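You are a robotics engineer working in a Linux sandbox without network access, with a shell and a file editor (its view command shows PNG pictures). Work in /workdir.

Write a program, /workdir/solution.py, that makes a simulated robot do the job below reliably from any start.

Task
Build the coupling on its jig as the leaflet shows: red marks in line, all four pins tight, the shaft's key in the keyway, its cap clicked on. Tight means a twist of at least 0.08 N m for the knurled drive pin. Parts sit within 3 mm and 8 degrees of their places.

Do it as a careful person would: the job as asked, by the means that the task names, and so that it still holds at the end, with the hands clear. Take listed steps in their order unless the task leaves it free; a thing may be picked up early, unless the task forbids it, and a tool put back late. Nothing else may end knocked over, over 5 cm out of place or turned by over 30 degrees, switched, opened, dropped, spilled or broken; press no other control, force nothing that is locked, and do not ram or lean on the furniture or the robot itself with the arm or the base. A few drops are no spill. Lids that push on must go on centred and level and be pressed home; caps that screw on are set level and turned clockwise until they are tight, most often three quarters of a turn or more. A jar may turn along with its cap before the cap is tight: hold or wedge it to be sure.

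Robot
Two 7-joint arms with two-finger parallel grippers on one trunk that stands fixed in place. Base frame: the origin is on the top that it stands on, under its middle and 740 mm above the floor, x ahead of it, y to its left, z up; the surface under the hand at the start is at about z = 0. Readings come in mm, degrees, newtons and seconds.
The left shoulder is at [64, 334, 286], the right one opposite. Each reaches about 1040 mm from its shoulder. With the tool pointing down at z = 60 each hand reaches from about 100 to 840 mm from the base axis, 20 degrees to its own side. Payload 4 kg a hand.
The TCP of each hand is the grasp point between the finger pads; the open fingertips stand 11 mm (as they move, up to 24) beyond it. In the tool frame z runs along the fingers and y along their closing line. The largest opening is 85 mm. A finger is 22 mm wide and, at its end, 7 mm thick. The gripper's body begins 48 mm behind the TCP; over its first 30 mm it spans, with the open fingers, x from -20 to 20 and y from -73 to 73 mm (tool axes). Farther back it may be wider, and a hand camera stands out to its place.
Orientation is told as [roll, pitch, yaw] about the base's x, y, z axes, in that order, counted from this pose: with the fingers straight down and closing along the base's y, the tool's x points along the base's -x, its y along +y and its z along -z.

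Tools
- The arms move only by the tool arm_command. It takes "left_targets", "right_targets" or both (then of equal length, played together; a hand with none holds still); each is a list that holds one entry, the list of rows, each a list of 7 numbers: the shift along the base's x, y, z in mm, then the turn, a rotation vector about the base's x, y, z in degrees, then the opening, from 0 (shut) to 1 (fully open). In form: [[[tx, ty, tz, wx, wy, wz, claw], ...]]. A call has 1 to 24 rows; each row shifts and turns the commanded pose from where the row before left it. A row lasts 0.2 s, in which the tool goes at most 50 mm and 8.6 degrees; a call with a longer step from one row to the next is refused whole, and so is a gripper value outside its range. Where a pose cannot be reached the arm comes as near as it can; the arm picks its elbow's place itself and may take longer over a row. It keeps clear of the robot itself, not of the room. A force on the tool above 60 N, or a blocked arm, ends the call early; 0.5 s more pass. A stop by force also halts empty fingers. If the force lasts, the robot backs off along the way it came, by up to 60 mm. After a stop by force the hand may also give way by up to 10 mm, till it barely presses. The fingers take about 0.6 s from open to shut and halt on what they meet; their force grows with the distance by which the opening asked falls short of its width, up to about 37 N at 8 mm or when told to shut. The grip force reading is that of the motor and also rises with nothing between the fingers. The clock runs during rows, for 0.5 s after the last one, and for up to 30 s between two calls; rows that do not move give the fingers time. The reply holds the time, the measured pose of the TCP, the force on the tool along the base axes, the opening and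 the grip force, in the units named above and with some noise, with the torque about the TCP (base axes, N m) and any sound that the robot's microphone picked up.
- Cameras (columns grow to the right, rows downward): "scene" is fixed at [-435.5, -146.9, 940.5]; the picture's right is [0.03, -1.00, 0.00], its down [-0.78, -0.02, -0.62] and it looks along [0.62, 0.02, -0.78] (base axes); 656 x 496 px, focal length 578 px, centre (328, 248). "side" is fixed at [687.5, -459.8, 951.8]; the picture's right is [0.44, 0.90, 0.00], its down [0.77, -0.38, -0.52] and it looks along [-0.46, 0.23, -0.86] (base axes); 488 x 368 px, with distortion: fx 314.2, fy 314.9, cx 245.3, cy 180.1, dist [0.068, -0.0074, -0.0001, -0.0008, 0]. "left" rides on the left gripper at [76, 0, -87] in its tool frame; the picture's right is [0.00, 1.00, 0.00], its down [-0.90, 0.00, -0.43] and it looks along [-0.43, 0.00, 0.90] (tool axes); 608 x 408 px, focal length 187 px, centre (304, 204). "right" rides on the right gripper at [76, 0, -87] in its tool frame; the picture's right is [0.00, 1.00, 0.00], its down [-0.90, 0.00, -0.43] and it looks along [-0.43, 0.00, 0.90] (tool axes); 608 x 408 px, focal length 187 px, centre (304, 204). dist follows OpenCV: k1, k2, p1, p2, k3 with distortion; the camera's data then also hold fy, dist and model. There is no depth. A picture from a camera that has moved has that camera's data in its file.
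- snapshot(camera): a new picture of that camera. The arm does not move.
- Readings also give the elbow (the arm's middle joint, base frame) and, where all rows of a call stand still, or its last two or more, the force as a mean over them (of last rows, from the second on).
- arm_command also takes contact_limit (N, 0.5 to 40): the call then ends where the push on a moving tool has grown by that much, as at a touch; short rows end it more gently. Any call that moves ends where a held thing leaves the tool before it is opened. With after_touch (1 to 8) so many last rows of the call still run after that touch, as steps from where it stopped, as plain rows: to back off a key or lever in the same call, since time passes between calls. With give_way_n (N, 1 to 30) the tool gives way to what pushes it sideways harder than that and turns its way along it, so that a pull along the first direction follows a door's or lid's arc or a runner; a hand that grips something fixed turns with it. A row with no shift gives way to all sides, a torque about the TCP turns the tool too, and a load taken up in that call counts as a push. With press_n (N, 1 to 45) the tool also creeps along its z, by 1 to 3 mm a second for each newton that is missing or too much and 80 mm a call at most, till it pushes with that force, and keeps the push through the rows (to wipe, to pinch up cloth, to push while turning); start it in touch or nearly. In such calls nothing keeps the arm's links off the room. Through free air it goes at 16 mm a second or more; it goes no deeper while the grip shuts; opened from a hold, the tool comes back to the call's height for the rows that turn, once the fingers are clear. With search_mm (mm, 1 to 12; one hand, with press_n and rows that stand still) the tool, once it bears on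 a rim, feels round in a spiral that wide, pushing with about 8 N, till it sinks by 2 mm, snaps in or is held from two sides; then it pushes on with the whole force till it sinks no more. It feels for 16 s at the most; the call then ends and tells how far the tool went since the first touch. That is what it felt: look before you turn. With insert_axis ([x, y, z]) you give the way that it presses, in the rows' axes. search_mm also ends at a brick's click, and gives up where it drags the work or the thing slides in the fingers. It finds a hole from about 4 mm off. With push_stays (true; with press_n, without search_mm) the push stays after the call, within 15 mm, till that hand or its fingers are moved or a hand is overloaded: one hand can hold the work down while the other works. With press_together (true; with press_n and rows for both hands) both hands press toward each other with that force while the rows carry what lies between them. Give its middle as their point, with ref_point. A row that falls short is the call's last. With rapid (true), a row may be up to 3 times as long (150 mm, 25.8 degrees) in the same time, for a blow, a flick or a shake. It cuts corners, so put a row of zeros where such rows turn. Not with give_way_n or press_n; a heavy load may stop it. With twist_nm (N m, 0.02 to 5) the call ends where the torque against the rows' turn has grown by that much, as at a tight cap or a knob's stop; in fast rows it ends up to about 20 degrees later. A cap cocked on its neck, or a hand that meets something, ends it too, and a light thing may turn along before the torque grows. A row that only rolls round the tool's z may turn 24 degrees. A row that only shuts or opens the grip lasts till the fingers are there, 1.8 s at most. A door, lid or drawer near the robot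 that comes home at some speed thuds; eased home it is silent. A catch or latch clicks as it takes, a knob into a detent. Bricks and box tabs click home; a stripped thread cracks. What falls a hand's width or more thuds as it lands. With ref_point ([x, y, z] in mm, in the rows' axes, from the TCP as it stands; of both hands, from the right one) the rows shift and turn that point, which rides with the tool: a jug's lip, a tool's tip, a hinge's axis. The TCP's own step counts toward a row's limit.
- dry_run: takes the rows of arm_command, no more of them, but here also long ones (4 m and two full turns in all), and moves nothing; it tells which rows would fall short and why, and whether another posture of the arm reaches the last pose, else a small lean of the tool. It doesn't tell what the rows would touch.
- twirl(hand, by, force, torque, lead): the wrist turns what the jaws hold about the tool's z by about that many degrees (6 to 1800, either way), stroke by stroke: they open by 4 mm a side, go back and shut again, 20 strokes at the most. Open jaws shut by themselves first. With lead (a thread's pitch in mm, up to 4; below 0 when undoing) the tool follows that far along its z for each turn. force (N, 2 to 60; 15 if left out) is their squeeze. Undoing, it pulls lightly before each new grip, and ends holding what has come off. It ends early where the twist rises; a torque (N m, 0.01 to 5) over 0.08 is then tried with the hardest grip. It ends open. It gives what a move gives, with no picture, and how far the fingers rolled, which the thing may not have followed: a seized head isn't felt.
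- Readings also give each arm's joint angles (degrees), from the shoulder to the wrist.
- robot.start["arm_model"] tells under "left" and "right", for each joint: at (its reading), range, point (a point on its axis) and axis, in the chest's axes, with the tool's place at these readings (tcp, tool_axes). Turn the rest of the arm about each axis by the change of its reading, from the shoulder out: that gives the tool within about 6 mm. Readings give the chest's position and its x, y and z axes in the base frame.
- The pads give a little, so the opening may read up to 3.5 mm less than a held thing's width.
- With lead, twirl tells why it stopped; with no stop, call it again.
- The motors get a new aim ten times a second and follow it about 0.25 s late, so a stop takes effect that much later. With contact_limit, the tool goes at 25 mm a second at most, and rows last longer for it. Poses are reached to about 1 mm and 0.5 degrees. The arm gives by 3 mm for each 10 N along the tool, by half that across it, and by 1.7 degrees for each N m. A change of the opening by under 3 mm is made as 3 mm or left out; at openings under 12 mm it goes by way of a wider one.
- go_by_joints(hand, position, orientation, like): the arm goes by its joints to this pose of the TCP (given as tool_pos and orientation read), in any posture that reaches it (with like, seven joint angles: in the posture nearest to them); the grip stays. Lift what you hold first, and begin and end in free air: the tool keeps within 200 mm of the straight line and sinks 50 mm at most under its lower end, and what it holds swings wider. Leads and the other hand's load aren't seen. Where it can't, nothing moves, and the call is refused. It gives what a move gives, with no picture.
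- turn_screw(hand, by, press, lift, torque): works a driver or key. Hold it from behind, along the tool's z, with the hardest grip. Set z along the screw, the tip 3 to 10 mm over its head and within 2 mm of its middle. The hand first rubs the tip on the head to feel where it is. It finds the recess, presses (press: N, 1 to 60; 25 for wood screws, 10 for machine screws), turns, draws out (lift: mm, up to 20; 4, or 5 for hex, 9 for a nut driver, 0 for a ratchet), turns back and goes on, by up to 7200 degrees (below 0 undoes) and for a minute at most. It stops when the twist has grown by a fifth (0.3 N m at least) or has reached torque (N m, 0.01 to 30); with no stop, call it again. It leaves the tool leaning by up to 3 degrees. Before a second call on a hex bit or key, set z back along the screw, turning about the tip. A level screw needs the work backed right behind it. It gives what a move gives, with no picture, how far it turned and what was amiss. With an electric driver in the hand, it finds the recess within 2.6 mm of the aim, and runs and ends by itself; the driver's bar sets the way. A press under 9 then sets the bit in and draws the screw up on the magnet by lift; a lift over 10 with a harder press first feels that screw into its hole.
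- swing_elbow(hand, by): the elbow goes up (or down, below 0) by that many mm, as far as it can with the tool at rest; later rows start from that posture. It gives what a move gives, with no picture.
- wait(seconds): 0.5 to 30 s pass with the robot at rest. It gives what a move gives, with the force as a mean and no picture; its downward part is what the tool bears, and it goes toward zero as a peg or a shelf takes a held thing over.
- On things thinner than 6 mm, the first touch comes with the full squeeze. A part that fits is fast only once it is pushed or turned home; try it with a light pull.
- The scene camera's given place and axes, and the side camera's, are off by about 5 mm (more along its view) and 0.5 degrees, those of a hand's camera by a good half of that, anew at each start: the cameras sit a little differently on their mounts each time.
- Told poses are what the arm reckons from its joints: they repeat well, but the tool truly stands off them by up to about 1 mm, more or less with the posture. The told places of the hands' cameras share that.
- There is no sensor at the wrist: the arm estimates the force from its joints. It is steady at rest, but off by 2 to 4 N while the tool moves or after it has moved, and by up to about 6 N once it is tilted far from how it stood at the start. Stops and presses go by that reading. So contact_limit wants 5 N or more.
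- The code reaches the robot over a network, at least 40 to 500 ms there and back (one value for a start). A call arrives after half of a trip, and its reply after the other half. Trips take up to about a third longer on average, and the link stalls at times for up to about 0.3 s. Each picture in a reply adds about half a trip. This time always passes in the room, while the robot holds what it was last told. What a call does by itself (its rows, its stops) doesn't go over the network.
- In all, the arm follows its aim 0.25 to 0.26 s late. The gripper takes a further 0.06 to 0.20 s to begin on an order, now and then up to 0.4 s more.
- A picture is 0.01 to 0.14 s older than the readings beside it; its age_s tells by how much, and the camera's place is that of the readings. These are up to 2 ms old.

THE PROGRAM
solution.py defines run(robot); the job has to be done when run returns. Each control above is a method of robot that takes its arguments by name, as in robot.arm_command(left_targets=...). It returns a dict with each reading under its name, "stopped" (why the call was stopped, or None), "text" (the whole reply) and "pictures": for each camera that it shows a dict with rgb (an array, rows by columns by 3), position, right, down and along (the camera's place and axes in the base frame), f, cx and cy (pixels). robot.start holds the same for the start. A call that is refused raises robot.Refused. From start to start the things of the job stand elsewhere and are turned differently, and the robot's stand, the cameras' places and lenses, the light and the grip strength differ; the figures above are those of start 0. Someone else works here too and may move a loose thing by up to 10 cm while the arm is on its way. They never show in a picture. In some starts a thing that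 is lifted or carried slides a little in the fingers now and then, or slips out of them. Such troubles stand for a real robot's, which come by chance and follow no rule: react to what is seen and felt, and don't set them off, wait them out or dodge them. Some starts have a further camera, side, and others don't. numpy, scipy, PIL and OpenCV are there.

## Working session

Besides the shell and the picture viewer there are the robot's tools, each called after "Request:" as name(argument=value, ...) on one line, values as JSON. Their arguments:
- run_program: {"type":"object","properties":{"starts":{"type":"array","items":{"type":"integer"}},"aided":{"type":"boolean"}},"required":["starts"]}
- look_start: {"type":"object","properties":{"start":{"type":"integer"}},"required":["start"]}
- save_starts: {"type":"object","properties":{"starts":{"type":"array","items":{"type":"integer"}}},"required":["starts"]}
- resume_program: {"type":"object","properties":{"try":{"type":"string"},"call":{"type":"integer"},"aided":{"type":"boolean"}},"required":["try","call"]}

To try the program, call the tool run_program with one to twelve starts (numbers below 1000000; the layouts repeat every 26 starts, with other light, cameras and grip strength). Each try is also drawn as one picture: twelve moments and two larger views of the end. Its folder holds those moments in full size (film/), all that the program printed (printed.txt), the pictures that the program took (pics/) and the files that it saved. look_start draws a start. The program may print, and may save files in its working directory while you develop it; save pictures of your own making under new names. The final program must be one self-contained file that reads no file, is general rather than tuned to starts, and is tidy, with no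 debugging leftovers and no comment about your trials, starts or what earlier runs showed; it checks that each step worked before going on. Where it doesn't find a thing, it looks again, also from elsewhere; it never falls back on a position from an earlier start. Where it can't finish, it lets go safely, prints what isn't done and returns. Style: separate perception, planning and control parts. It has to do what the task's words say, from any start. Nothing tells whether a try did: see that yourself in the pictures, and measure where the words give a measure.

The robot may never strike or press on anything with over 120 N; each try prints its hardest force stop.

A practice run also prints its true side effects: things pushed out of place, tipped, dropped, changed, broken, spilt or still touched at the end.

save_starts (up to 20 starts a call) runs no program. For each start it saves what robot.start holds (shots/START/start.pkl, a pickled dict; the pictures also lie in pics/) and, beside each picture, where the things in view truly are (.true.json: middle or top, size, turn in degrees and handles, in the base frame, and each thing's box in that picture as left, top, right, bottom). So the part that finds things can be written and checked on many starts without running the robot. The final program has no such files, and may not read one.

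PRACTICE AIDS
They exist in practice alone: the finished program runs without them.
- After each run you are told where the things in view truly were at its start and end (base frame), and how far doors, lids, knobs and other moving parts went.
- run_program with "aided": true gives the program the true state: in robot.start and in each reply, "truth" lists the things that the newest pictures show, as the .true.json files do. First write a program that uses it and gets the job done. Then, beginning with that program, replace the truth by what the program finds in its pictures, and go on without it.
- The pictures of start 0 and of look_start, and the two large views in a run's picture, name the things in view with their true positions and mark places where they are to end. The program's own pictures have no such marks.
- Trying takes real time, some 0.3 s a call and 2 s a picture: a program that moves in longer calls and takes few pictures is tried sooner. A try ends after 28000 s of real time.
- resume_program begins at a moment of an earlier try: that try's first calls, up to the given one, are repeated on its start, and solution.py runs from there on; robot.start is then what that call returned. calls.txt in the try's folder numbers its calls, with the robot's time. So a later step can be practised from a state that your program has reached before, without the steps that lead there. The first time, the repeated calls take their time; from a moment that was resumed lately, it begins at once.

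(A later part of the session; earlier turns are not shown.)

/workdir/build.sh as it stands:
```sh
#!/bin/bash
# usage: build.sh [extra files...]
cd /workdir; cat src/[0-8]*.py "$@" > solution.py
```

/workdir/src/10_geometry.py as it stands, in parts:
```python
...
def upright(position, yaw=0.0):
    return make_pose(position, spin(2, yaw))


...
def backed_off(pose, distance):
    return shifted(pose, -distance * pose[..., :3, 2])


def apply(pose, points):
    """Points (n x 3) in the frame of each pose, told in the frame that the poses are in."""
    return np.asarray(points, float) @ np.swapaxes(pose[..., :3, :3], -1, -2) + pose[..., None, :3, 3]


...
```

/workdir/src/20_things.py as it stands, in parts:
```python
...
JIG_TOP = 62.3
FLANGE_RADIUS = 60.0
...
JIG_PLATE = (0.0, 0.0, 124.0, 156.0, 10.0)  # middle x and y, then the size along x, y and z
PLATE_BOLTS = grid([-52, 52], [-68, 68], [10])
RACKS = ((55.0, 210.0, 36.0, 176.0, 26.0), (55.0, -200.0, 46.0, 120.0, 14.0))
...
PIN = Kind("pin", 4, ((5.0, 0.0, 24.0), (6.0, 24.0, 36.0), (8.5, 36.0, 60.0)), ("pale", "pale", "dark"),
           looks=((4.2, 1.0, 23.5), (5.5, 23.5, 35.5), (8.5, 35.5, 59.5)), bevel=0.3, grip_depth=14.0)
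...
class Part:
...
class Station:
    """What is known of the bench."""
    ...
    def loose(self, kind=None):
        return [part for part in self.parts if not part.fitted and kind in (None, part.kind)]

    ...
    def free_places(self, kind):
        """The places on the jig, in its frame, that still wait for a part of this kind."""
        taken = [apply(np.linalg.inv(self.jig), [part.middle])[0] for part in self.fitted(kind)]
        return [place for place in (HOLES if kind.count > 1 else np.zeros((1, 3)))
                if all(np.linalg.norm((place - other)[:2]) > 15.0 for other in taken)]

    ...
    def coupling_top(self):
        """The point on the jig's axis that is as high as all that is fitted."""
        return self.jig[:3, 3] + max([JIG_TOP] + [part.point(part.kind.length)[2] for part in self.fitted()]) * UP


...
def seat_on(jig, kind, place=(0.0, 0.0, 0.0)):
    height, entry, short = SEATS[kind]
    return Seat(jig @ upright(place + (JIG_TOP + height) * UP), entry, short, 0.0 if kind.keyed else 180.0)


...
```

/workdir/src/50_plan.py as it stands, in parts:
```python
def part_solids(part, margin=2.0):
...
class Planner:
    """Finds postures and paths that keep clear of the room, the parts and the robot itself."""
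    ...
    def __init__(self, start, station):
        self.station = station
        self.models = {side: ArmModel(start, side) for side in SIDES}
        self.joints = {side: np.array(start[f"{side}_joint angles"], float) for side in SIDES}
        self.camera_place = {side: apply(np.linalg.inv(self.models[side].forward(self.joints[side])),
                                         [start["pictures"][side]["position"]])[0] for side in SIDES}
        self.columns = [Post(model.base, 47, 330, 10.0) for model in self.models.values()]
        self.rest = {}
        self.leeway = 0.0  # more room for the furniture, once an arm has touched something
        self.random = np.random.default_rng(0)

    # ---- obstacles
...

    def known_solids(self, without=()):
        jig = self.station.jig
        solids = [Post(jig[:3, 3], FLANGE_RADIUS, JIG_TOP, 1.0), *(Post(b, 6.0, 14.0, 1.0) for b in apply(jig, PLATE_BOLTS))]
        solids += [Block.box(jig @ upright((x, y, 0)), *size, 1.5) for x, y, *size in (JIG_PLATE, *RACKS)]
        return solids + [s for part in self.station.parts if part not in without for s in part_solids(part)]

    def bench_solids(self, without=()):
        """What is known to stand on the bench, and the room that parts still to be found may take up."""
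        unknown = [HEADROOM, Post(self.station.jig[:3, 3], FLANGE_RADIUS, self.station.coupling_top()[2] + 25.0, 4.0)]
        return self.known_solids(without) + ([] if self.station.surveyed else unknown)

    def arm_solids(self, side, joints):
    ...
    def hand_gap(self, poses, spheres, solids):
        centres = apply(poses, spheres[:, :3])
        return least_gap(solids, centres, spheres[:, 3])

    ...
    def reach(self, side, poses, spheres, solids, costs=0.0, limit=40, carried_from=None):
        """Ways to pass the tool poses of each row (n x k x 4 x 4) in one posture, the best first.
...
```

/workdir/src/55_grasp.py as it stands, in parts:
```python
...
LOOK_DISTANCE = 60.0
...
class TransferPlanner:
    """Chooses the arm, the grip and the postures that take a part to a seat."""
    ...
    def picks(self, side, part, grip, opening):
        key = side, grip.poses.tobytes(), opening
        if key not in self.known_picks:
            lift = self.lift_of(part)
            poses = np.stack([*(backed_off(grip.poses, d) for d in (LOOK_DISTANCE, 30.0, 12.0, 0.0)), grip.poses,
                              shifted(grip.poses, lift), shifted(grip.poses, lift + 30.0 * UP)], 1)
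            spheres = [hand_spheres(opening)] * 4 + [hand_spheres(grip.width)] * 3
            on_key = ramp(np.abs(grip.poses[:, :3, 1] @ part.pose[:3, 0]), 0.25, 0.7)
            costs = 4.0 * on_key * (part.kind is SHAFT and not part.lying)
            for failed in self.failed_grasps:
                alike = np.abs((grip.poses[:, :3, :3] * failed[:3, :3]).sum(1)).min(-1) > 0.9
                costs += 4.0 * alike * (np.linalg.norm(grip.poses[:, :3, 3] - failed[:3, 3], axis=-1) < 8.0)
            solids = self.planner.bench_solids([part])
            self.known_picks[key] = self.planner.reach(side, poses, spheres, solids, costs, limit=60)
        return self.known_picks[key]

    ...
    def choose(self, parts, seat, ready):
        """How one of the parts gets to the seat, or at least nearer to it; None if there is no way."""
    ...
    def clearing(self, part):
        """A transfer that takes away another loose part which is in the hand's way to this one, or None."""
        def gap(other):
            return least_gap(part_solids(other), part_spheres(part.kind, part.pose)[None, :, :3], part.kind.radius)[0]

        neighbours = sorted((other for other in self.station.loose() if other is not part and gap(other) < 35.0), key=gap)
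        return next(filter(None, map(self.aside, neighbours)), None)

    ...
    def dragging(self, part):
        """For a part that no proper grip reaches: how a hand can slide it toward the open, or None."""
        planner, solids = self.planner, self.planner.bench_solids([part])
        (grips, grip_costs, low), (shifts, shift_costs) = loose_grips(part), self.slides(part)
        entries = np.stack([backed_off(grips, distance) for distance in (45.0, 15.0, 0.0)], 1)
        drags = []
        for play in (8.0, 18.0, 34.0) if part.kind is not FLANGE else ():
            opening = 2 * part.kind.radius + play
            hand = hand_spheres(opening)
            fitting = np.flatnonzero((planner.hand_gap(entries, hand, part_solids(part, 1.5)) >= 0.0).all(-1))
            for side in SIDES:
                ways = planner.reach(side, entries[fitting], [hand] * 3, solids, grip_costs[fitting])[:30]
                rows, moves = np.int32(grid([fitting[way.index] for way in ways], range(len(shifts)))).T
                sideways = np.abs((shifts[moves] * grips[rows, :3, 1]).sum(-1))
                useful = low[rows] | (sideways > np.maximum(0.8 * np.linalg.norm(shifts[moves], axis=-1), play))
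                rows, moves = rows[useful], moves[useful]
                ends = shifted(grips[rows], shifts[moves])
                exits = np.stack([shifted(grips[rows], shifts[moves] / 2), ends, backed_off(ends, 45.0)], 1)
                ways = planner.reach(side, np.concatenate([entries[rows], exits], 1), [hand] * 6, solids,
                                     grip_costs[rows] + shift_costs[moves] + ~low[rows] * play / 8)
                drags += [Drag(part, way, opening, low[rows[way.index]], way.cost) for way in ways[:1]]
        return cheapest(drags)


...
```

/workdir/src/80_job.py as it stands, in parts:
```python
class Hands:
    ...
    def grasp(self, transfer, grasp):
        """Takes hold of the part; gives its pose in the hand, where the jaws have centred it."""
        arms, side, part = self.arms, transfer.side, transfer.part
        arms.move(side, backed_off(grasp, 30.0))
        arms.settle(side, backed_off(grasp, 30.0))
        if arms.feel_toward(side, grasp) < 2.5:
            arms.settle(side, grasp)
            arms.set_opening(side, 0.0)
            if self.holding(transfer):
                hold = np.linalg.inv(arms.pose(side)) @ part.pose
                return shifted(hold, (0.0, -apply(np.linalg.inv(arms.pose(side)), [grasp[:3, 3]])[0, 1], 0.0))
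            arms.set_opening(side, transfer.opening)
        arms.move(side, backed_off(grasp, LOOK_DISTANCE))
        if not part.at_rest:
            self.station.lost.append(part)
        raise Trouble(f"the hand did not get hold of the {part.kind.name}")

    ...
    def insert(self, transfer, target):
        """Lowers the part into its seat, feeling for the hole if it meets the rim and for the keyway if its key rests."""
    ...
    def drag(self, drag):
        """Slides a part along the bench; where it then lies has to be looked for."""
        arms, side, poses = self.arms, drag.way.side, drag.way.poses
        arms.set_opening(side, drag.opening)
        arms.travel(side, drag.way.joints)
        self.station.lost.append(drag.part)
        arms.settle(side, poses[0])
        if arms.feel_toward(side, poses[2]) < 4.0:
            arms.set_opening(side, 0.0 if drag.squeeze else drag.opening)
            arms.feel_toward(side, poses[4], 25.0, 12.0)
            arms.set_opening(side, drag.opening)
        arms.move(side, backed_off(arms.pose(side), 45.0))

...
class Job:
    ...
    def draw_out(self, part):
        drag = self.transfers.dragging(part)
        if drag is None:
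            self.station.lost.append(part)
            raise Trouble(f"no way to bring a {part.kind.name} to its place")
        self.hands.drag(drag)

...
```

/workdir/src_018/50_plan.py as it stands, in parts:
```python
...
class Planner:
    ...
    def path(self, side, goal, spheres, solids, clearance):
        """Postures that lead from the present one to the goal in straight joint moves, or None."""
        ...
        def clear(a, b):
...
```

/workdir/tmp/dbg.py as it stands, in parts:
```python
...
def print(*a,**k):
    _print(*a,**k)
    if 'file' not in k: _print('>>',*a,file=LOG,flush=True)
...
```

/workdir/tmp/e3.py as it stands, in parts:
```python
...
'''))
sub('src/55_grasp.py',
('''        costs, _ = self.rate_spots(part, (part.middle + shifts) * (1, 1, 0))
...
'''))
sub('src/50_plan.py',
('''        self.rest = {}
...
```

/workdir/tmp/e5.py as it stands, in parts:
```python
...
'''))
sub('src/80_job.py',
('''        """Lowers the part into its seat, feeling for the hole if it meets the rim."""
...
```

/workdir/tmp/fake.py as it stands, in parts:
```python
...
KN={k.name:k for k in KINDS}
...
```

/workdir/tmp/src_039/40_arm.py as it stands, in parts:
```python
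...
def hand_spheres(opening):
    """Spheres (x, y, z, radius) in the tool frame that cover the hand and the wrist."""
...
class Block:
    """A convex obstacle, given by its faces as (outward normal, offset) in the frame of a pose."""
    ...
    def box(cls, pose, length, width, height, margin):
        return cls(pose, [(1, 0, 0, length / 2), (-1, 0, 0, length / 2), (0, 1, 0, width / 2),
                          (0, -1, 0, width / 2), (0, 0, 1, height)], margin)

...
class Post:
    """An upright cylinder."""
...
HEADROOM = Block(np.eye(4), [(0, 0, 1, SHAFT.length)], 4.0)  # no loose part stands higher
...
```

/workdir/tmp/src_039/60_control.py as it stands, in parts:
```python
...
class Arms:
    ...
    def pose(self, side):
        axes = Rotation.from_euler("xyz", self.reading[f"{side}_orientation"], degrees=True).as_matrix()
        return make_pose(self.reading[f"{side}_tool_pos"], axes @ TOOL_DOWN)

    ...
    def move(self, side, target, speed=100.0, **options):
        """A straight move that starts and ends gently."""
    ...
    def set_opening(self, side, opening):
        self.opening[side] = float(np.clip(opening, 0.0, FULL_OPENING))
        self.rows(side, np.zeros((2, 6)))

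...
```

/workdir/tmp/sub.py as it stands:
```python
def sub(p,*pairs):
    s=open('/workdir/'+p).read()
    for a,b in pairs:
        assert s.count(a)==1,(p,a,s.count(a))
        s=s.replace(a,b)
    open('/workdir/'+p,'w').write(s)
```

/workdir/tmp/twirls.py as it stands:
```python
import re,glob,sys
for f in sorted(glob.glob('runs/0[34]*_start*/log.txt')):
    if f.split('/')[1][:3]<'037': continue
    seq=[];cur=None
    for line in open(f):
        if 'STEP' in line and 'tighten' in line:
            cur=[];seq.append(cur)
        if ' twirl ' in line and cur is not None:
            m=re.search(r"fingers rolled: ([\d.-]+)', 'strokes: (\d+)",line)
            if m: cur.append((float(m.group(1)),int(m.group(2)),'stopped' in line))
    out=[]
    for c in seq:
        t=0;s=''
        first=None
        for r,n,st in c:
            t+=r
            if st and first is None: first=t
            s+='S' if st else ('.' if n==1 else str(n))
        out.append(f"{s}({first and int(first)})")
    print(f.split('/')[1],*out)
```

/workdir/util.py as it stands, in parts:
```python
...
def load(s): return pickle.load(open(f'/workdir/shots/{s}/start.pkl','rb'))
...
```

View /workdir/tmp/o.png

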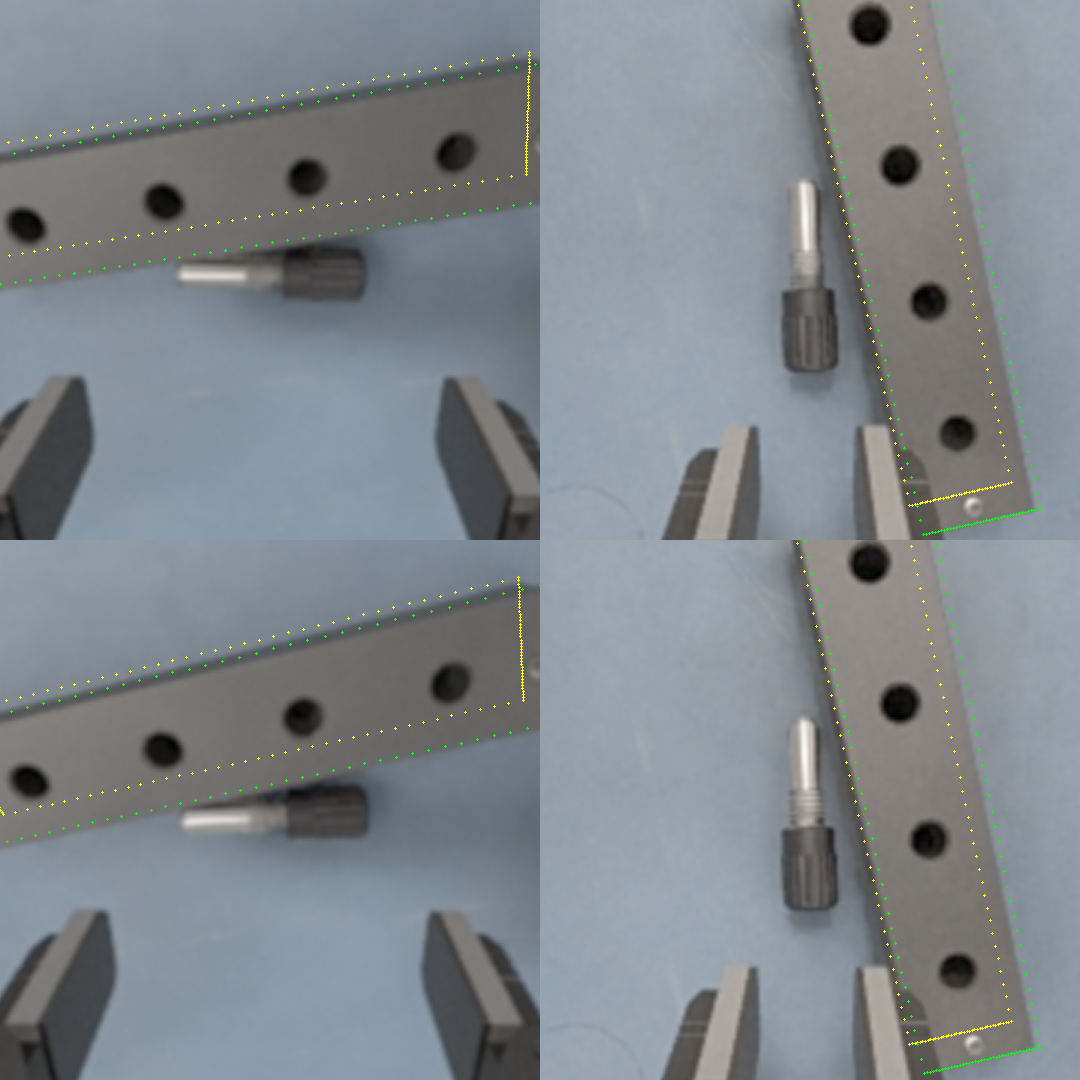

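```bash
cd /workdir && cp -r src tmp/src_043 && grep -n "known_solids\|bench_solids" src/*.py && python3 - <<'EOF'
import sys; sys.path.insert(0,'tmp')
from sub import sub
sub('src/50_plan.py',
 ('''        self.leeway = 0.0  # more room for the furniture, once an arm has touched something
''','''        self.leeway = 0.0  # more room for the furniture, once an arm has touched something
        self.touches = []  # the places of parts that a hand was stopped short of
'''),
 ('''    def known_solids(self, without=()):
        jig = self.station.jig
        solids = [Post(jig[:3, 3], FLANGE_RADIUS, JIG_TOP, 1.0), *(Post(b, 6.0, 14.0, 1.0) for b in apply(jig, PLATE_BOLTS))]
        solids += [Block.box(jig @ upright((x, y, 0)), *size, 1.5) for x, y, *size in (JIG_PLATE, *RACKS)]
        return solids + [s for part in self.station.parts if part not in without for s in part_solids(part)]

    def bench_solids(self, without=()):
        """What is known to stand on the bench, and the room that parts still to be found may take up."""
        unknown = [HEADROOM, Post(self.station.jig[:3, 3], FLANGE_RADIUS, self.station.coupling_top()[2] + 25.0, 4.0)]
        return self.known_solids(without) + ([] if self.station.surveyed else unknown)
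''','''    def known_solids(self, without=(), wider=0.0):
        jig = self.station.jig
        solids = [Post(jig[:3, 3], FLANGE_RADIUS, JIG_TOP, 1.0 + wider)]
        solids += [Post(bolt, 6.0, 14.0, 1.0 + wider) for bolt in apply(jig, PLATE_BOLTS)]
        solids += [Block.box(jig @ upright((x, y, 0)), *size, 1.5 + wider) for x, y, *size in (JIG_PLATE, *RACKS)]
        return solids + [s for part in self.station.parts if part not in without for s in part_solids(part, 2.0 + wider)]

    def bench_solids(self, without=(), wider=0.0):
        """What is known to stand on the bench, and the room that parts still to be found may take up."""
        unknown = [HEADROOM, Post(self.station.jig[:3, 3], FLANGE_RADIUS, self.station.coupling_top()[2] + 25.0, 4.0)]
        return self.known_solids(without, wider) + ([] if self.station.surveyed else unknown)

    def solids_round(self, part):
        """What a hand has to miss on its way to a part: the more widely, the more often one was stopped short of it."""
        return self.bench_solids([part], 2.0 * sum(np.linalg.norm(place - part.middle) < 15.0 for place in self.touches))
'''))
sub('src/55_grasp.py',
 ('''            solids = self.planner.bench_solids([part])
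            self.known_picks[key] = self.planner.reach(side, poses, spheres, solids, costs, limit=60)
''','''            self.known_picks[key] = self.planner.reach(side, poses, spheres, self.planner.solids_round(part), costs, 60)
'''),
 ('''        planner, solids = self.planner, self.planner.bench_solids([part])
''','''        planner, solids = self.planner, self.planner.solids_round(part)
'''))
sub('src/80_job.py',
 ('''            arms.set_opening(side, transfer.opening)
        arms.move(side, backed_off(grasp, LOOK_DISTANCE))
''','''            arms.set_opening(side, transfer.opening)
        else:
            self.planner.touches.append(part.middle)
        arms.move(side, backed_off(grasp, LOOK_DISTANCE))
'''),
 ('''            arms.set_opening(side, drag.opening)
        arms.move(side, backed_off(arms.pose(side), 45.0))
''','''            arms.set_opening(side, drag.opening)
        else:
            self.planner.touches.append(drag.part.middle)
        arms.move(side, backed_off(arms.pose(side), 45.0))
'''),
 ('''        if drag is None:
            self.station.lost.append(part)
''','''        if drag is None:
            self.station.lost.append(part)
            self.planner.touches.clear()
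'''))
EOF
cat tmp/lib.py; cat tmp/t89.py; cat res.sh
```

```text
src/50_plan.py:65:    def known_solids(self, without=()):
src/50_plan.py:71:    def bench_solids(self, without=()):
src/50_plan.py:74:        return self.known_solids(without) + ([] if self.station.surveyed else unknown)
src/50_plan.py:187:        ways = self.reach(side, poses[:, None], [spheres], self.bench_solids() + [HEADROOM], costs, limit=12)
src/52_path.py:14:        self.solids = planner.bench_solids() + self.large + [FLOOR]
src/55_grasp.py:141:        gaps = least_gap(self.planner.bench_solids([part]), spheres[:, :3] + shifts[:, None], spheres[:, 3])
src/55_grasp.py:156:            solids = self.planner.bench_solids([part])
src/55_grasp.py:166:        return self.planner.reach(side, poses, spheres, self.planner.bench_solids([part]), 0.0, 60, origins)
src/55_grasp.py:206:        solids = planner.bench_solids([part]) + planner.furniture() + MAST
src/55_grasp.py:297:        gaps = each_gap(self.planner.known_solids([part]) + [self.planner.leaflet(0.0)], swept, spheres[:, 3], 0.0)
src/55_grasp.py:305:        planner, solids = self.planner, self.planner.bench_solids([part])
src/70_look.py:110:        station, solids = self.station, self.planner.known_solids() + self.planner.columns + [FLOOR]
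src/70_look.py:127:            if shows_in_seat(views, part, self.planner.known_solids(), 0.42):
src/70_look.py:136:        if views and not shows_in_seat(views, part, self.planner.known_solids([part]), 0.33):
src/70_look.py:178:        station, view, solids = self.station, self.arms.look(side), self.planner.bench_solids([part])
src/70_look.py:206:            if turn_to_key([view], shaft, self.planner.bench_solids([shaft])):
import sys,glob,time; sys.path.insert(0,'/workdir')
from util import *
for _f in sorted(glob.glob('/workdir/src/[0-8]*.py')): exec(compile(open(_f).read(),_f,'exec'))
np.set_printoptions(precision=2,suppress=True,linewidth=170)
exec(open('/workdir/tmp/fake.py').read())
def show(n,kind,near,shifts):
    R,st,pl,ar=world(n);st.parts=true_parts(truth(n),n);st.surveyed=True;tp=TransferPlanner(pl);pl.joints=dict(pl.rest)
    part=min(st.loose(kind),key=lambda p:np.linalg.norm(p.middle[:2]-near));P=part.pose.copy()
    for s in shifts:
        part.pose=shifted(P,s);t=time.time()
        x=tp.choose([part],seat_on(st.jig,kind,st.free_places(kind)[0]),lambda p:p.at_rest)
        if x: print(n,s,'transfer',x.side,x.seat.on_bench,round(x.cost,1),x.width,x.opening,'%ds'%(time.time()-t),flush=True);continue
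        c=tp.clearing(part);d=tp.dragging(part)
        print(n,s,'clearing',c and c.part.kind.name,'drag',d and (d.way.side,d.opening,d.squeeze,round(d.cost,1),d.way.poses[2][:3,2],d.way.poses[4][:3,3]-d.way.poses[2][:3,3]),'%ds'%(time.time()-t),flush=True)
if sys.argv[1]=='a': show(7,SPIGOT,(4,-77),np.array([(0,1,0),(0,3,0),(0,5,0),(0,8,0),(-3,12,0)]));show(8,SHAFT,(176,-245),circle(4,0,4))
else: show(5,PIN,(406,-464),circle(1.5,0,8))
#!/bin/sh
# res.sh TRY CALL: debug build that resumes from that try's saved state
python3 -c "
import base64;print('RESUME=($2,%r)'%base64.b64encode(open('/workdir/runs/$1/state_$2.pkl','rb').read()).decode())" > /workdir/tmp/resume.py
/workdir/build.sh tmp/dbg.py tmp/resume.py
```

```bash
cd /workdir && cat > tmp/t91.py <<'EOF'
exec(open('/workdir/tmp/fake.py').read())
S=pickle.load(open('/workdir/runs/043_start25/state_347.pkl','rb'))
st=Station();st.jig,st.leaflet,st.wall,P,st.surveyed=S['station'];st.parts=[Part(KN[n],p,f) for n,p,f in P]
pl=Planner(S['start'],st);pl.rest=S['rest'];pl.joints=dict(pl.rest);tp=TransferPlanner(pl)
part=st.loose(PIN)[0];print(part.middle)
for k in range(5):
    t=time.time();x=tp.choose([part],seat_on(st.jig,PIN,st.free_places(PIN)[0]),lambda p:p.at_rest)
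    if x:
        g=x.pick.poses[3];print(k,'transfer',x.side,x.seat.on_bench,round(x.cost,1),x.width,x.opening,g[:3,2],g[:3,3],'rack gap',pl.hand_gap(g[None],hand_spheres(x.opening),pl.known_solids([part]))+1.5,'%ds'%(time.time()-t),flush=True)
        tp.failed_grasps.append(g)
    else:
        c=tp.clearing(part);d=tp.dragging(part)
        print(k,'clearing',c and c.part.kind.name,'drag',d and (d.way.side,d.opening,d.squeeze,round(d.cost,1),d.way.poses[2][:3,2],d.way.poses[4][:3,3]-d.way.poses[2][:3,3]),'%ds'%(time.time()-t),flush=True)
    pl.touches.append(part.middle)
EOF
python3 tmp/t91.py
```

```text
[ 461.91 -423.97    8.5 ]
0 transfer right True 5.5 60.0 80.0 [ 0.  0. -1.] [ 467.65 -419.97   24.54] rack gap [4.28] 4s
1 transfer right True 10.5 60.0 80.0 [ 0.  0. -1.] [ 467.65 -419.97   24.54] rack gap [4.28] 11s
2 transfer right True 17.8 60.0 64.5 [ 0.  0. -1.] [ 467.65 -419.97   24.54] rack gap [5.57] 10s
3 clearing None drag ('right', 51.0, np.False_, np.float64(26.6), array([-0.54, -0.54, -0.64]), array([-19.13,  46.19,   0.  ])) 10s
4 clearing None drag ('right', 51.0, np.False_, np.float64(43.8), array([-0.62, -0.62, -0.47]), array([ 35.36, -35.36,   0.  ])) 9s
```

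```bash
cd /workdir && sed -i 's/return self.bench_solids(\[part\], 2.0 \* sum/return self.bench_solids([part], 3.0 * sum/' src/50_plan.py && grep -n "3.0 \* sum" src/50_plan.py && sh res.sh 043_start25 347 && sed -n '345,350p' runs/043_start25/calls.txt | cut -c1-150
```

```text
80:        return self.bench_solids([part], 3.0 * sum(np.linalg.norm(place - part.middle) < 15.0 for place in self.touches))
345 918.7 s snapshot
346 923.7 s go_by_joints
347 923.8 s snapshot
348 929.6 s arm_command
349 932.3 s go_by_joints
350 934.9 s go_by_joints
```

Request:
resume_program(try="043_start25", call=347)

```text
start 25: the program crashed; ended at 924 s after 0 calls; force stops 0; side effects: none; picture: runs/044_start25/film.png
truly, at the start (base frame, mm): buffer bush middle [387.0, -116.0, 12.0], turned 177.0 degrees; buffer bush middle [520.0, -307.0, 12.0], turned -76.0 degrees; buffer bush middle [316.0, -393.0, 12.0], turned 95.0 degrees; buffer bush middle [586.0, -566.0, 12.0], turned 51.0 degrees; centring spigot middle [147.0, -74.0, 17.0], turned 60.0 degrees; bronze spacer middle [222.0, -392.0, 5.0], turned -117.0 degrees; coupling flange middle [88.0, 87.0, 15.0], turned 134.0 degrees; keyed shaft middle [2.0, -213.0, 38.0], turned -10.0 degrees; shaft cap middle [337.0, -133.0, 9.0], turned 128.0 degrees; knurled drive pin middle [496.0, -619.0, 9.0], turned 175.0 degrees; knurled drive pin middle [257.0, -131.0, 9.0], turned 111.0 degrees; knurled drive pin middle [463.0, -423.0, 9.0], turned -56.0 degrees; knurled drive pin middle [595.0, -389.0, 9.0], turned 82.0 degrees; leaflet middle [603.0, -63.0, 133.0], turned -31.0 degrees
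truly, at the end (base frame, mm): buffer bush middle [377.0, -262.0, 58.0], turned -30.0 degrees; buffer bush middle [288.0, -262.0, 58.0], turned 79.0 degrees; buffer bush middle [333.0, -217.0, 58.0], turned -156.0 degrees; centring spigot middle [333.0, -262.0, 63.0], turned 133.0 degrees; bronze spacer middle [333.0, -262.0, 67.0], turned -120.0 degrees; coupling flange middle [333.0, -261.0, 87.0], turned -45.0 degrees; keyed shaft middle [2.0, -213.0, 38.0], turned -10.0 degrees; shaft cap middle [337.0, -133.0, 9.0], turned 128.0 degrees; knurled drive pin middle [377.0, -261.0, 85.0], turned -10.0 degrees; knurled drive pin middle [333.0, -217.0, 85.0], turned -113.0 degrees; knurled drive pin middle [463.0, -423.0, 9.0], turned -56.0 degrees; knurled drive pin middle [333.0, -305.0, 85.0], turned -77.0 degrees; leaflet middle [603.0, -63.0, 133.0], turned -31.0 degrees
Traceback (most recent call last):
  File "solution.py", line 2622, in run
    RNG[0]=np.random.default_rng(int(robot.start['pictures']['scene']['rgb'].sum()))
                                     ~~~~~~~~~~~~~~~~~~~~~~~^^^^^^^^^
KeyError: 'scene'
```

```bash
cd /workdir && sed -i "s/int(robot.start\['pictures'\]\['scene'\]\['rgb'\].sum())/int(sum(p['rgb'].sum() for p in robot.start['pictures'].values()))/" tmp/dbg.py && grep -n "default_rng" tmp/dbg.py && sh res.sh 043_start25 347
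```

```text
43:INJECT={};DROP=[None];RNG=[np.random.default_rng(0)];DROPPED=[0];MAXDROPS=6;DROPBIAS=.5
97:    RNG[0]=np.random.default_rng(int(sum(p['rgb'].sum() for p in robot.start['pictures'].values())))
```

Request:
resume_program(try="043_start25", call=347)

```text
start 25: the program ran to its end; ended at 925 s after 1 calls; force stops 0; side effects: none; picture: runs/045_start25/film.png
truly, at the start (base frame, mm): buffer bush middle [387.0, -116.0, 12.0], turned 177.0 degrees; buffer bush middle [520.0, -307.0, 12.0], turned -76.0 degrees; buffer bush middle [316.0, -393.0, 12.0], turned 95.0 degrees; buffer bush middle [586.0, -566.0, 12.0], turned 51.0 degrees; centring spigot middle [147.0, -74.0, 17.0], turned 60.0 degrees; bronze spacer middle [222.0, -392.0, 5.0], turned -117.0 degrees; coupling flange middle [88.0, 87.0, 15.0], turned 134.0 degrees; keyed shaft middle [2.0, -213.0, 38.0], turned -10.0 degrees; shaft cap middle [337.0, -133.0, 9.0], turned 128.0 degrees; knurled drive pin middle [496.0, -619.0, 9.0], turned 175.0 degrees; knurled drive pin middle [257.0, -131.0, 9.0], turned 111.0 degrees; knurled drive pin middle [463.0, -423.0, 9.0], turned -56.0 degrees; knurled drive pin middle [595.0, -389.0, 9.0], turned 82.0 degrees; leaflet middle [603.0, -63.0, 133.0], turned -31.0 degrees
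truly, at the end (base frame, mm): buffer bush middle [288.0, -262.0, 58.0], turned 79.0 degrees; centring spigot middle [333.0, -262.0, 63.0], turned 133.0 degrees; coupling flange middle [333.0, -261.0, 87.0], turned -45.0 degrees; keyed shaft middle [2.0, -213.0, 38.0], turned -10.0 degrees; shaft cap middle [337.0, -133.0, 9.0], turned 128.0 degrees; knurled drive pin middle [377.0, -261.0, 85.0], turned -10.0 degrees; knurled drive pin middle [333.0, -217.0, 85.0], turned -113.0 degrees; knurled drive pin middle [463.0, -423.0, 9.0], turned -56.0 degrees; knurled drive pin middle [333.0, -305.0, 85.0], turned -77.0 degrees; leaflet middle [603.0, -63.0, 133.0], turned -31.0 degrees
Traceback (most recent call last):
  File "solution.py", line 2629, in run
    job.steps=job.steps[-S['left']:];job.start=S['start'];job.arms.call('wait',seconds=0.5)
                                                          ~~~~~~~~~~~~~^^^^^^^^^^^^^^^^^^^^
  File "solution.py", line 2539, in _logged
    log('  ',NC[0],r['time_s'],sys._getframe(2).f_code.co_name,control[:5],side[0],opt or '',*[r[side+'_'+k] for k in('tool_pos','wrist_force','grip_width')+(('orientation','ft_torque') if 'screw_in' in [sys._getframe(i).f_code.co_name for i in range(1,6)] else ())],extra or '')
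                                                                                                                                                                                                            ~~~~~~~~~~~~~^^^
ValueError: call stack is not deep enough
```

```bash
cd /workdir && sed -i "s/\[sys._getframe(i).f_code.co_name for i in range(1,6)\]/[f.name for f in traceback.extract_stack()]/" tmp/dbg.py && grep -c "extract_stack" tmp/dbg.py && sh res.sh 043_start25 347
```

```text
1
```

Request:
resume_program(try="043_start25", call=347)

```text
start 25: the program ran to its end; ended at 2326 s after 371 calls; force stops 0; side effects: none; picture: runs/046_start25/film.png
truly, at the start (base frame, mm): buffer bush middle [387.0, -116.0, 12.0], turned 177.0 degrees; buffer bush middle [520.0, -307.0, 12.0], turned -76.0 degrees; buffer bush middle [316.0, -393.0, 12.0], turned 95.0 degrees; buffer bush middle [586.0, -566.0, 12.0], turned 51.0 degrees; centring spigot middle [147.0, -74.0, 17.0], turned 60.0 degrees; bronze spacer middle [222.0, -392.0, 5.0], turned -117.0 degrees; coupling flange middle [88.0, 87.0, 15.0], turned 134.0 degrees; keyed shaft middle [2.0, -213.0, 38.0], turned -10.0 degrees; shaft cap middle [337.0, -133.0, 9.0], turned 128.0 degrees; knurled drive pin middle [496.0, -619.0, 9.0], turned 175.0 degrees; knurled drive pin middle [257.0, -131.0, 9.0], turned 111.0 degrees; knurled drive pin middle [463.0, -423.0, 9.0], turned -56.0 degrees; knurled drive pin middle [595.0, -389.0, 9.0], turned 82.0 degrees; leaflet middle [603.0, -63.0, 133.0], turned -31.0 degrees
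truly, at the end (base frame, mm): coupling flange middle [333.0, -262.0, 87.0], turned -46.0 degrees; keyed shaft middle [331.0, -263.0, 118.0], turned -45.0 degrees; shaft cap middle [332.0, -262.0, 150.0], turned 68.0 degrees; knurled drive pin middle [377.0, -262.0, 80.0], turned -11.0 degrees; knurled drive pin middle [333.0, -218.0, 80.0], turned -114.0 degrees; knurled drive pin middle [289.0, -261.0, 80.0], turned 126.0 degrees; knurled drive pin middle [332.0, -306.0, 80.0], turned -78.0 degrees; buffer box middle [290.0, 346.0, 26.0], turned -37.0 degrees
put in the shaft, key in the keyway: the shaft is not where it was
The shaft was found again.
The coupling is built.
```

```bash
cd /workdir && sed -n '/STEP put in pin 4/,/STEP tighten pin 1/p' runs/046_start25/log.txt | grep -v look_from | cut -c1-200 | awk '/go_by/{if(!/stopped/) next} {print}' | head -80; sed -i "s/runs\/0\[34\]\*/runs\/0[45]*/; s/<'037'/<'043'/" tmp/twirls.py; python3 tmp/twirls.py; sed -n '/STEP put in the shaft/,/STEP click/p' runs/046_start25/log.txt | cut -c1-200 | awk '/go_by/{if(!/stopped/) next} {print}' | head -80
```

```text
STEP put in pin 4 after call 348
TRANSFER pin [ 461.9 -424.     8.5] right stage 0 0 60.0 80.0 5.5 [ -12.6   32.2    0.   109.9    0.    37.9 -132.5] [ 33.5  39.4 -32.1 117.2  37.4  33.7 -46.8]
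   349 931.1 set_opening arm_c r  [-221.1, -567.5, 447.5] [1.0, -0.7, -1.3] 79.9 
   354 look right confirm
     refine pin 0.60 no truth
   355 946.4 move arm_c r  [468.5, -422.2, 54.3] [-0.1, 1.6, 0.9] 79.9 
   356 947.7 move arm_c r  [468.4, -420.9, 54.6] [0.5, 0.9, 0.6] 79.9 
   357 950.2 move arm_c r {'contact_limit': 7.0} [469.0, -421.4, 24.8] [0.2, 1.9, 3.9] 79.9 
   358 951.4 move arm_c r  [469.3, -421.1, 24.7] [2.8, 1.5, 0.6] 79.9 
   359 953.3 set_opening arm_c r  [468.0, -421.8, 24.7] [-0.1, -1.0, 0.4] 60.4 
   360 956.5 move arm_c r  [467.8, -421.3, 44.3] [-0.3, 0.7, -1.8] 60.4 
   364 965.4 move arm_c r {'contact_limit': 7.0} [273.3, -11.9, 36.6] [-0.8, -0.3, -0.7] 60.4 
   365 967.8 move arm_c r {'contact_limit': 6.0} [273.1, -12.0, 24.8] [1.2, 0.4, 1.1] 60.4 
   366 969.2 set_opening arm_c r  [273.1, -12.0, 23.8] [0.3, 0.7, 0.2] 69.6 
   367 970.8 move arm_c r  [273.0, -12.0, 74.1] [-0.9, -0.7, -1.0] 69.6 
TRANSFER pin [278.1  -6.6   8.5] right  22 -68 17.0 37.0 3.2 [ 31.8  32.9   0.  115.6 -33.2  41.8 130.2] [ 76.9  45.3   0.  126.3  40.7  74.3   5.9]
   368 973.2 set_opening arm_c r  [272.9, -11.9, 74.0] [-0.9, -0.8, -1.0] 37.6 
   370 look right confirm
     refine pin 0.53 no truth
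     refine pin 0.52 no truth
   371 984.6 move arm_c r  [303.3, -31.9, 56.4] [0.4, 0.2, 0.5] 37.6 
   372 986.9 move arm_c r {'contact_limit': 7.0} [294.0, -24.3, 29.3] [0.1, 0.5, 0.6] 37.6 
   373 988.1 move arm_c r  [295.7, -23.7, 28.8] [0.8, 1.3, 0.3] 37.6 
   374 989.5 set_opening arm_c r  [295.7, -23.8, 28.8] [0.7, 1.0, 0.2] 17.5 
   375 995.8 move arm_c r  [295.0, -23.9, 48.8] [0.1, 0.4, -3.6] 17.2 
   381 look right see_coupling
     in hand no truth base [ 332.2 -261.7] -135.5
   382 1008.8 move arm_c r {'contact_limit': 7.0} [277.9, -243.0, 143.1] [-1.7, -0.7, -0.8] 17.2 
   383 1013.2 move arm_c r {'contact_limit': 6.0} [278.1, -242.9, 110.5] [-0.4, -1.1, 4.2] 17.2 
   384 1014.4 set_opening arm_c r  [278.2, -243.2, 109.4] [-0.6, -1.0, 1.1] 26.4 
   385 1016.0 move arm_c r  [255.1, -202.5, 128.1] [-0.8, -2.4, -0.5] 26.4 
     seat pin 0.69 True no truth
STEP tighten pin 1 after call 394
043_start25
043_start88 ..................SS(1082) .................SS(1062) .................SS(1062) ..................SS(1082)
043_start89 .................SS(1061) .................SS(1062) .................SS(1062) ..................SS(1082)
043_start90 ..................SS(1082) ..................SS(1082) .................SS(1061) .................SS(1062)
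043_start91 .................SS(1062) .................SS(1062) ..................SS(1082) ..................SS(1082)
043_start92 ..................SS(1083) ..................SS(1082) ..................SS(1082) .................SS(1062)
044_start25
045_start25
046_start25 ...................SS(1176) ..................SS(1098) ..................SS(1107) ..................SS(1115)
STEP put in the shaft, key in the keyway after call 579
   582 look left confirm
     refine shaft 0.72 no truth
   586 look left confirm
     refine shaft 0.36 no truth
     refine shaft 0.11 no truth
     refine shaft 0.38 no truth
     refine shaft 0.15 no truth
     refine shaft 0.10 no truth
>> put in the shaft, key in the keyway: the shaft is not where it was
   588 look left look_from
   590 look left look_from
   592 look left look_from
   595 look left look_from
     spots [array([   0. , -209.4,    0. ]), array([ 186. , -197.4,    0. ]), array([ 120. , -149.4,    0. ]), array([ 261. , -263.4,    0. ])]
   599 look left look_from
   603 look left look_from
   606 look left look_from
   609 look left look_from
     stray shaft at [   0.  -209.4   26. ] [599, 603, 606, 609] sure 0.10 [  -0.3 -213.1   39.3] no truth 4s
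     refine shaft 0.50 no truth
     refine shaft 0.50 no truth
>> The shaft was found again.
   614 look left confirm
     refine shaft 0.72 no truth
   617 look left confirm
     refine shaft 0.44 no truth
     refine shaft 0.48 no truth
     refine shaft 0.11 no truth
     refine shaft 0.10 no truth
     refine shaft 0.05 no truth
   619 look left confirm
     refine shaft 0.68 no truth
   621 look left confirm
     refine shaft 0.60 no truth
   629 look right confirm
     refine shaft 0.79 no truth
   636 look left confirm
     refine shaft 0.66 no truth
   639 look left confirm
     refine shaft 0.47 no truth
     refine shaft 0.48 no truth
     refine shaft 0.15 no truth
     refine shaft 0.13 no truth
     refine shaft 0.08 no truth
   641 look left confirm
     refine shaft 0.61 no truth
TRANSFER shaft [   2.1 -211.8   38. ] left stage -12 -12 20.0 40.0 2.2 [ 89.3  45.1 -27.8  78.7  34.1  66.8  61.6] [ 69.9  33.6   0.  105.4  10.5  50.3  35.2]
   642 2131.0 set_opening arm_c l  [-30.1, -204.1, 134.5] [-0.5, 1.1, -1.0] 40.3 
   644 look left confirm
     refine shaft 0.74 no truth
   645 2133.7 move arm_c l  [-7.3, -210.6, 105.3] [-1.1, 0.9, 0.9] 40.3 
   646 2136.0 move arm_c l {'contact_limit': 7.0} [-0.6, -211.1, 76.8] [-0.9, 1.1, 0.8] 40.3 
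   647 2137.2 move arm_c l  [-1.0, -211.4, 76.0] [-1.4, 1.1, 0.6] 40.3 
   648 2138.6 set_opening arm_c l  [-1.0, -211.3, 76.0] [-1.4, 1.1, 0.7] 20.1 
   649 2145.7 move arm_c l  [-1.2, -211.7, 96.3] [0.6, 1.7, -1.6] 20.1 
   652 2150.5 move arm_c l {'contact_limit': 7.0} [234.4, -23.4, 88.9] [0.3, 1.1, -1.2] 20.1 
   653 2152.9 move arm_c l {'contact_limit': 6.0} [234.4, -23.3, 75.9] [0.0, 1.2, -1.0] 20.1 
   654 2154.1 set_opening arm_c l  [234.4, -23.4, 75.9] [0.0, 1.3, 0.3] 29.0 
   655 2155.7 move arm_c l  [229.8, -32.9, 124.7] [0.3, 1.4, 0.5] 29.0 
   657 look left confirm
     refine shaft 0.77 no truth
   659 look left confirm
     refine shaft 0.63 no truth
TRANSFER shaft [235.6 -20.3  38. ] left  0 0 20.0 40.0 1.4 [ 63.2  24.3   0.  111.6   0.   44.1 -30.3] [65.2 53.6  0.  42.4  0.  83.9 77.9]
   660 2164.5 set_opening arm_c l  [258.8, -43.3, 135.1] [-0.2, 0.3, -0.8] 40.3 
   662 look left confirm
     refine shaft 0.66 no truth
   663 2168.2 move arm_c l  [235.6, -20.6, 104.2] [0.6, 0.7, -0.5] 40.3 
   664 2169.4 move arm_c l  [235.7, -20.6, 104.2] [0.5, 0.8, -0.4] 40.3 
   665 2171.8 move arm_c l {'contact_limit': 7.0} [234.2, -21.3, 75.0] [0.7, 0.4, -0.7] 40.3 
   666 2173.0 move arm_c l  [235.2, -21.6, 74.5] [0.7, 0.2, -0.7] 40.3 
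   667 2174.2 set_opening arm_c l  [235.3, -21.7, 74.7] [0.3, 1.2, 0.4] 19.5 
   668 2184.4 move arm_c l  [235.5, -20.9, 94.0] [0.7, 0.1, -2.5] 19.5 
   673 look left see_coupling
     in hand no truth base [ 332.  -261.7] -135.5
   674 2196.8 move arm_c l {'contact_limit': 7.0} [332.1, -261.5, 180.9] [-0.1, 0.1, -2.6] 19.5 
   675 2200.6 move arm_c l {'contact_limit': 6.0} [332.3, -261.9, 154.6] [0.1, 1.2, -1.3] 19.5 
   676 2201.8 set_opening arm_c l  [332.3, -261.9, 154.7] [0.0, 1.2, -0.8] 29.0 
   677 2203.4 move arm_c l  [332.6, -262.2, 204.0] [0.4, 0.0, -0.4] 29.0 
```

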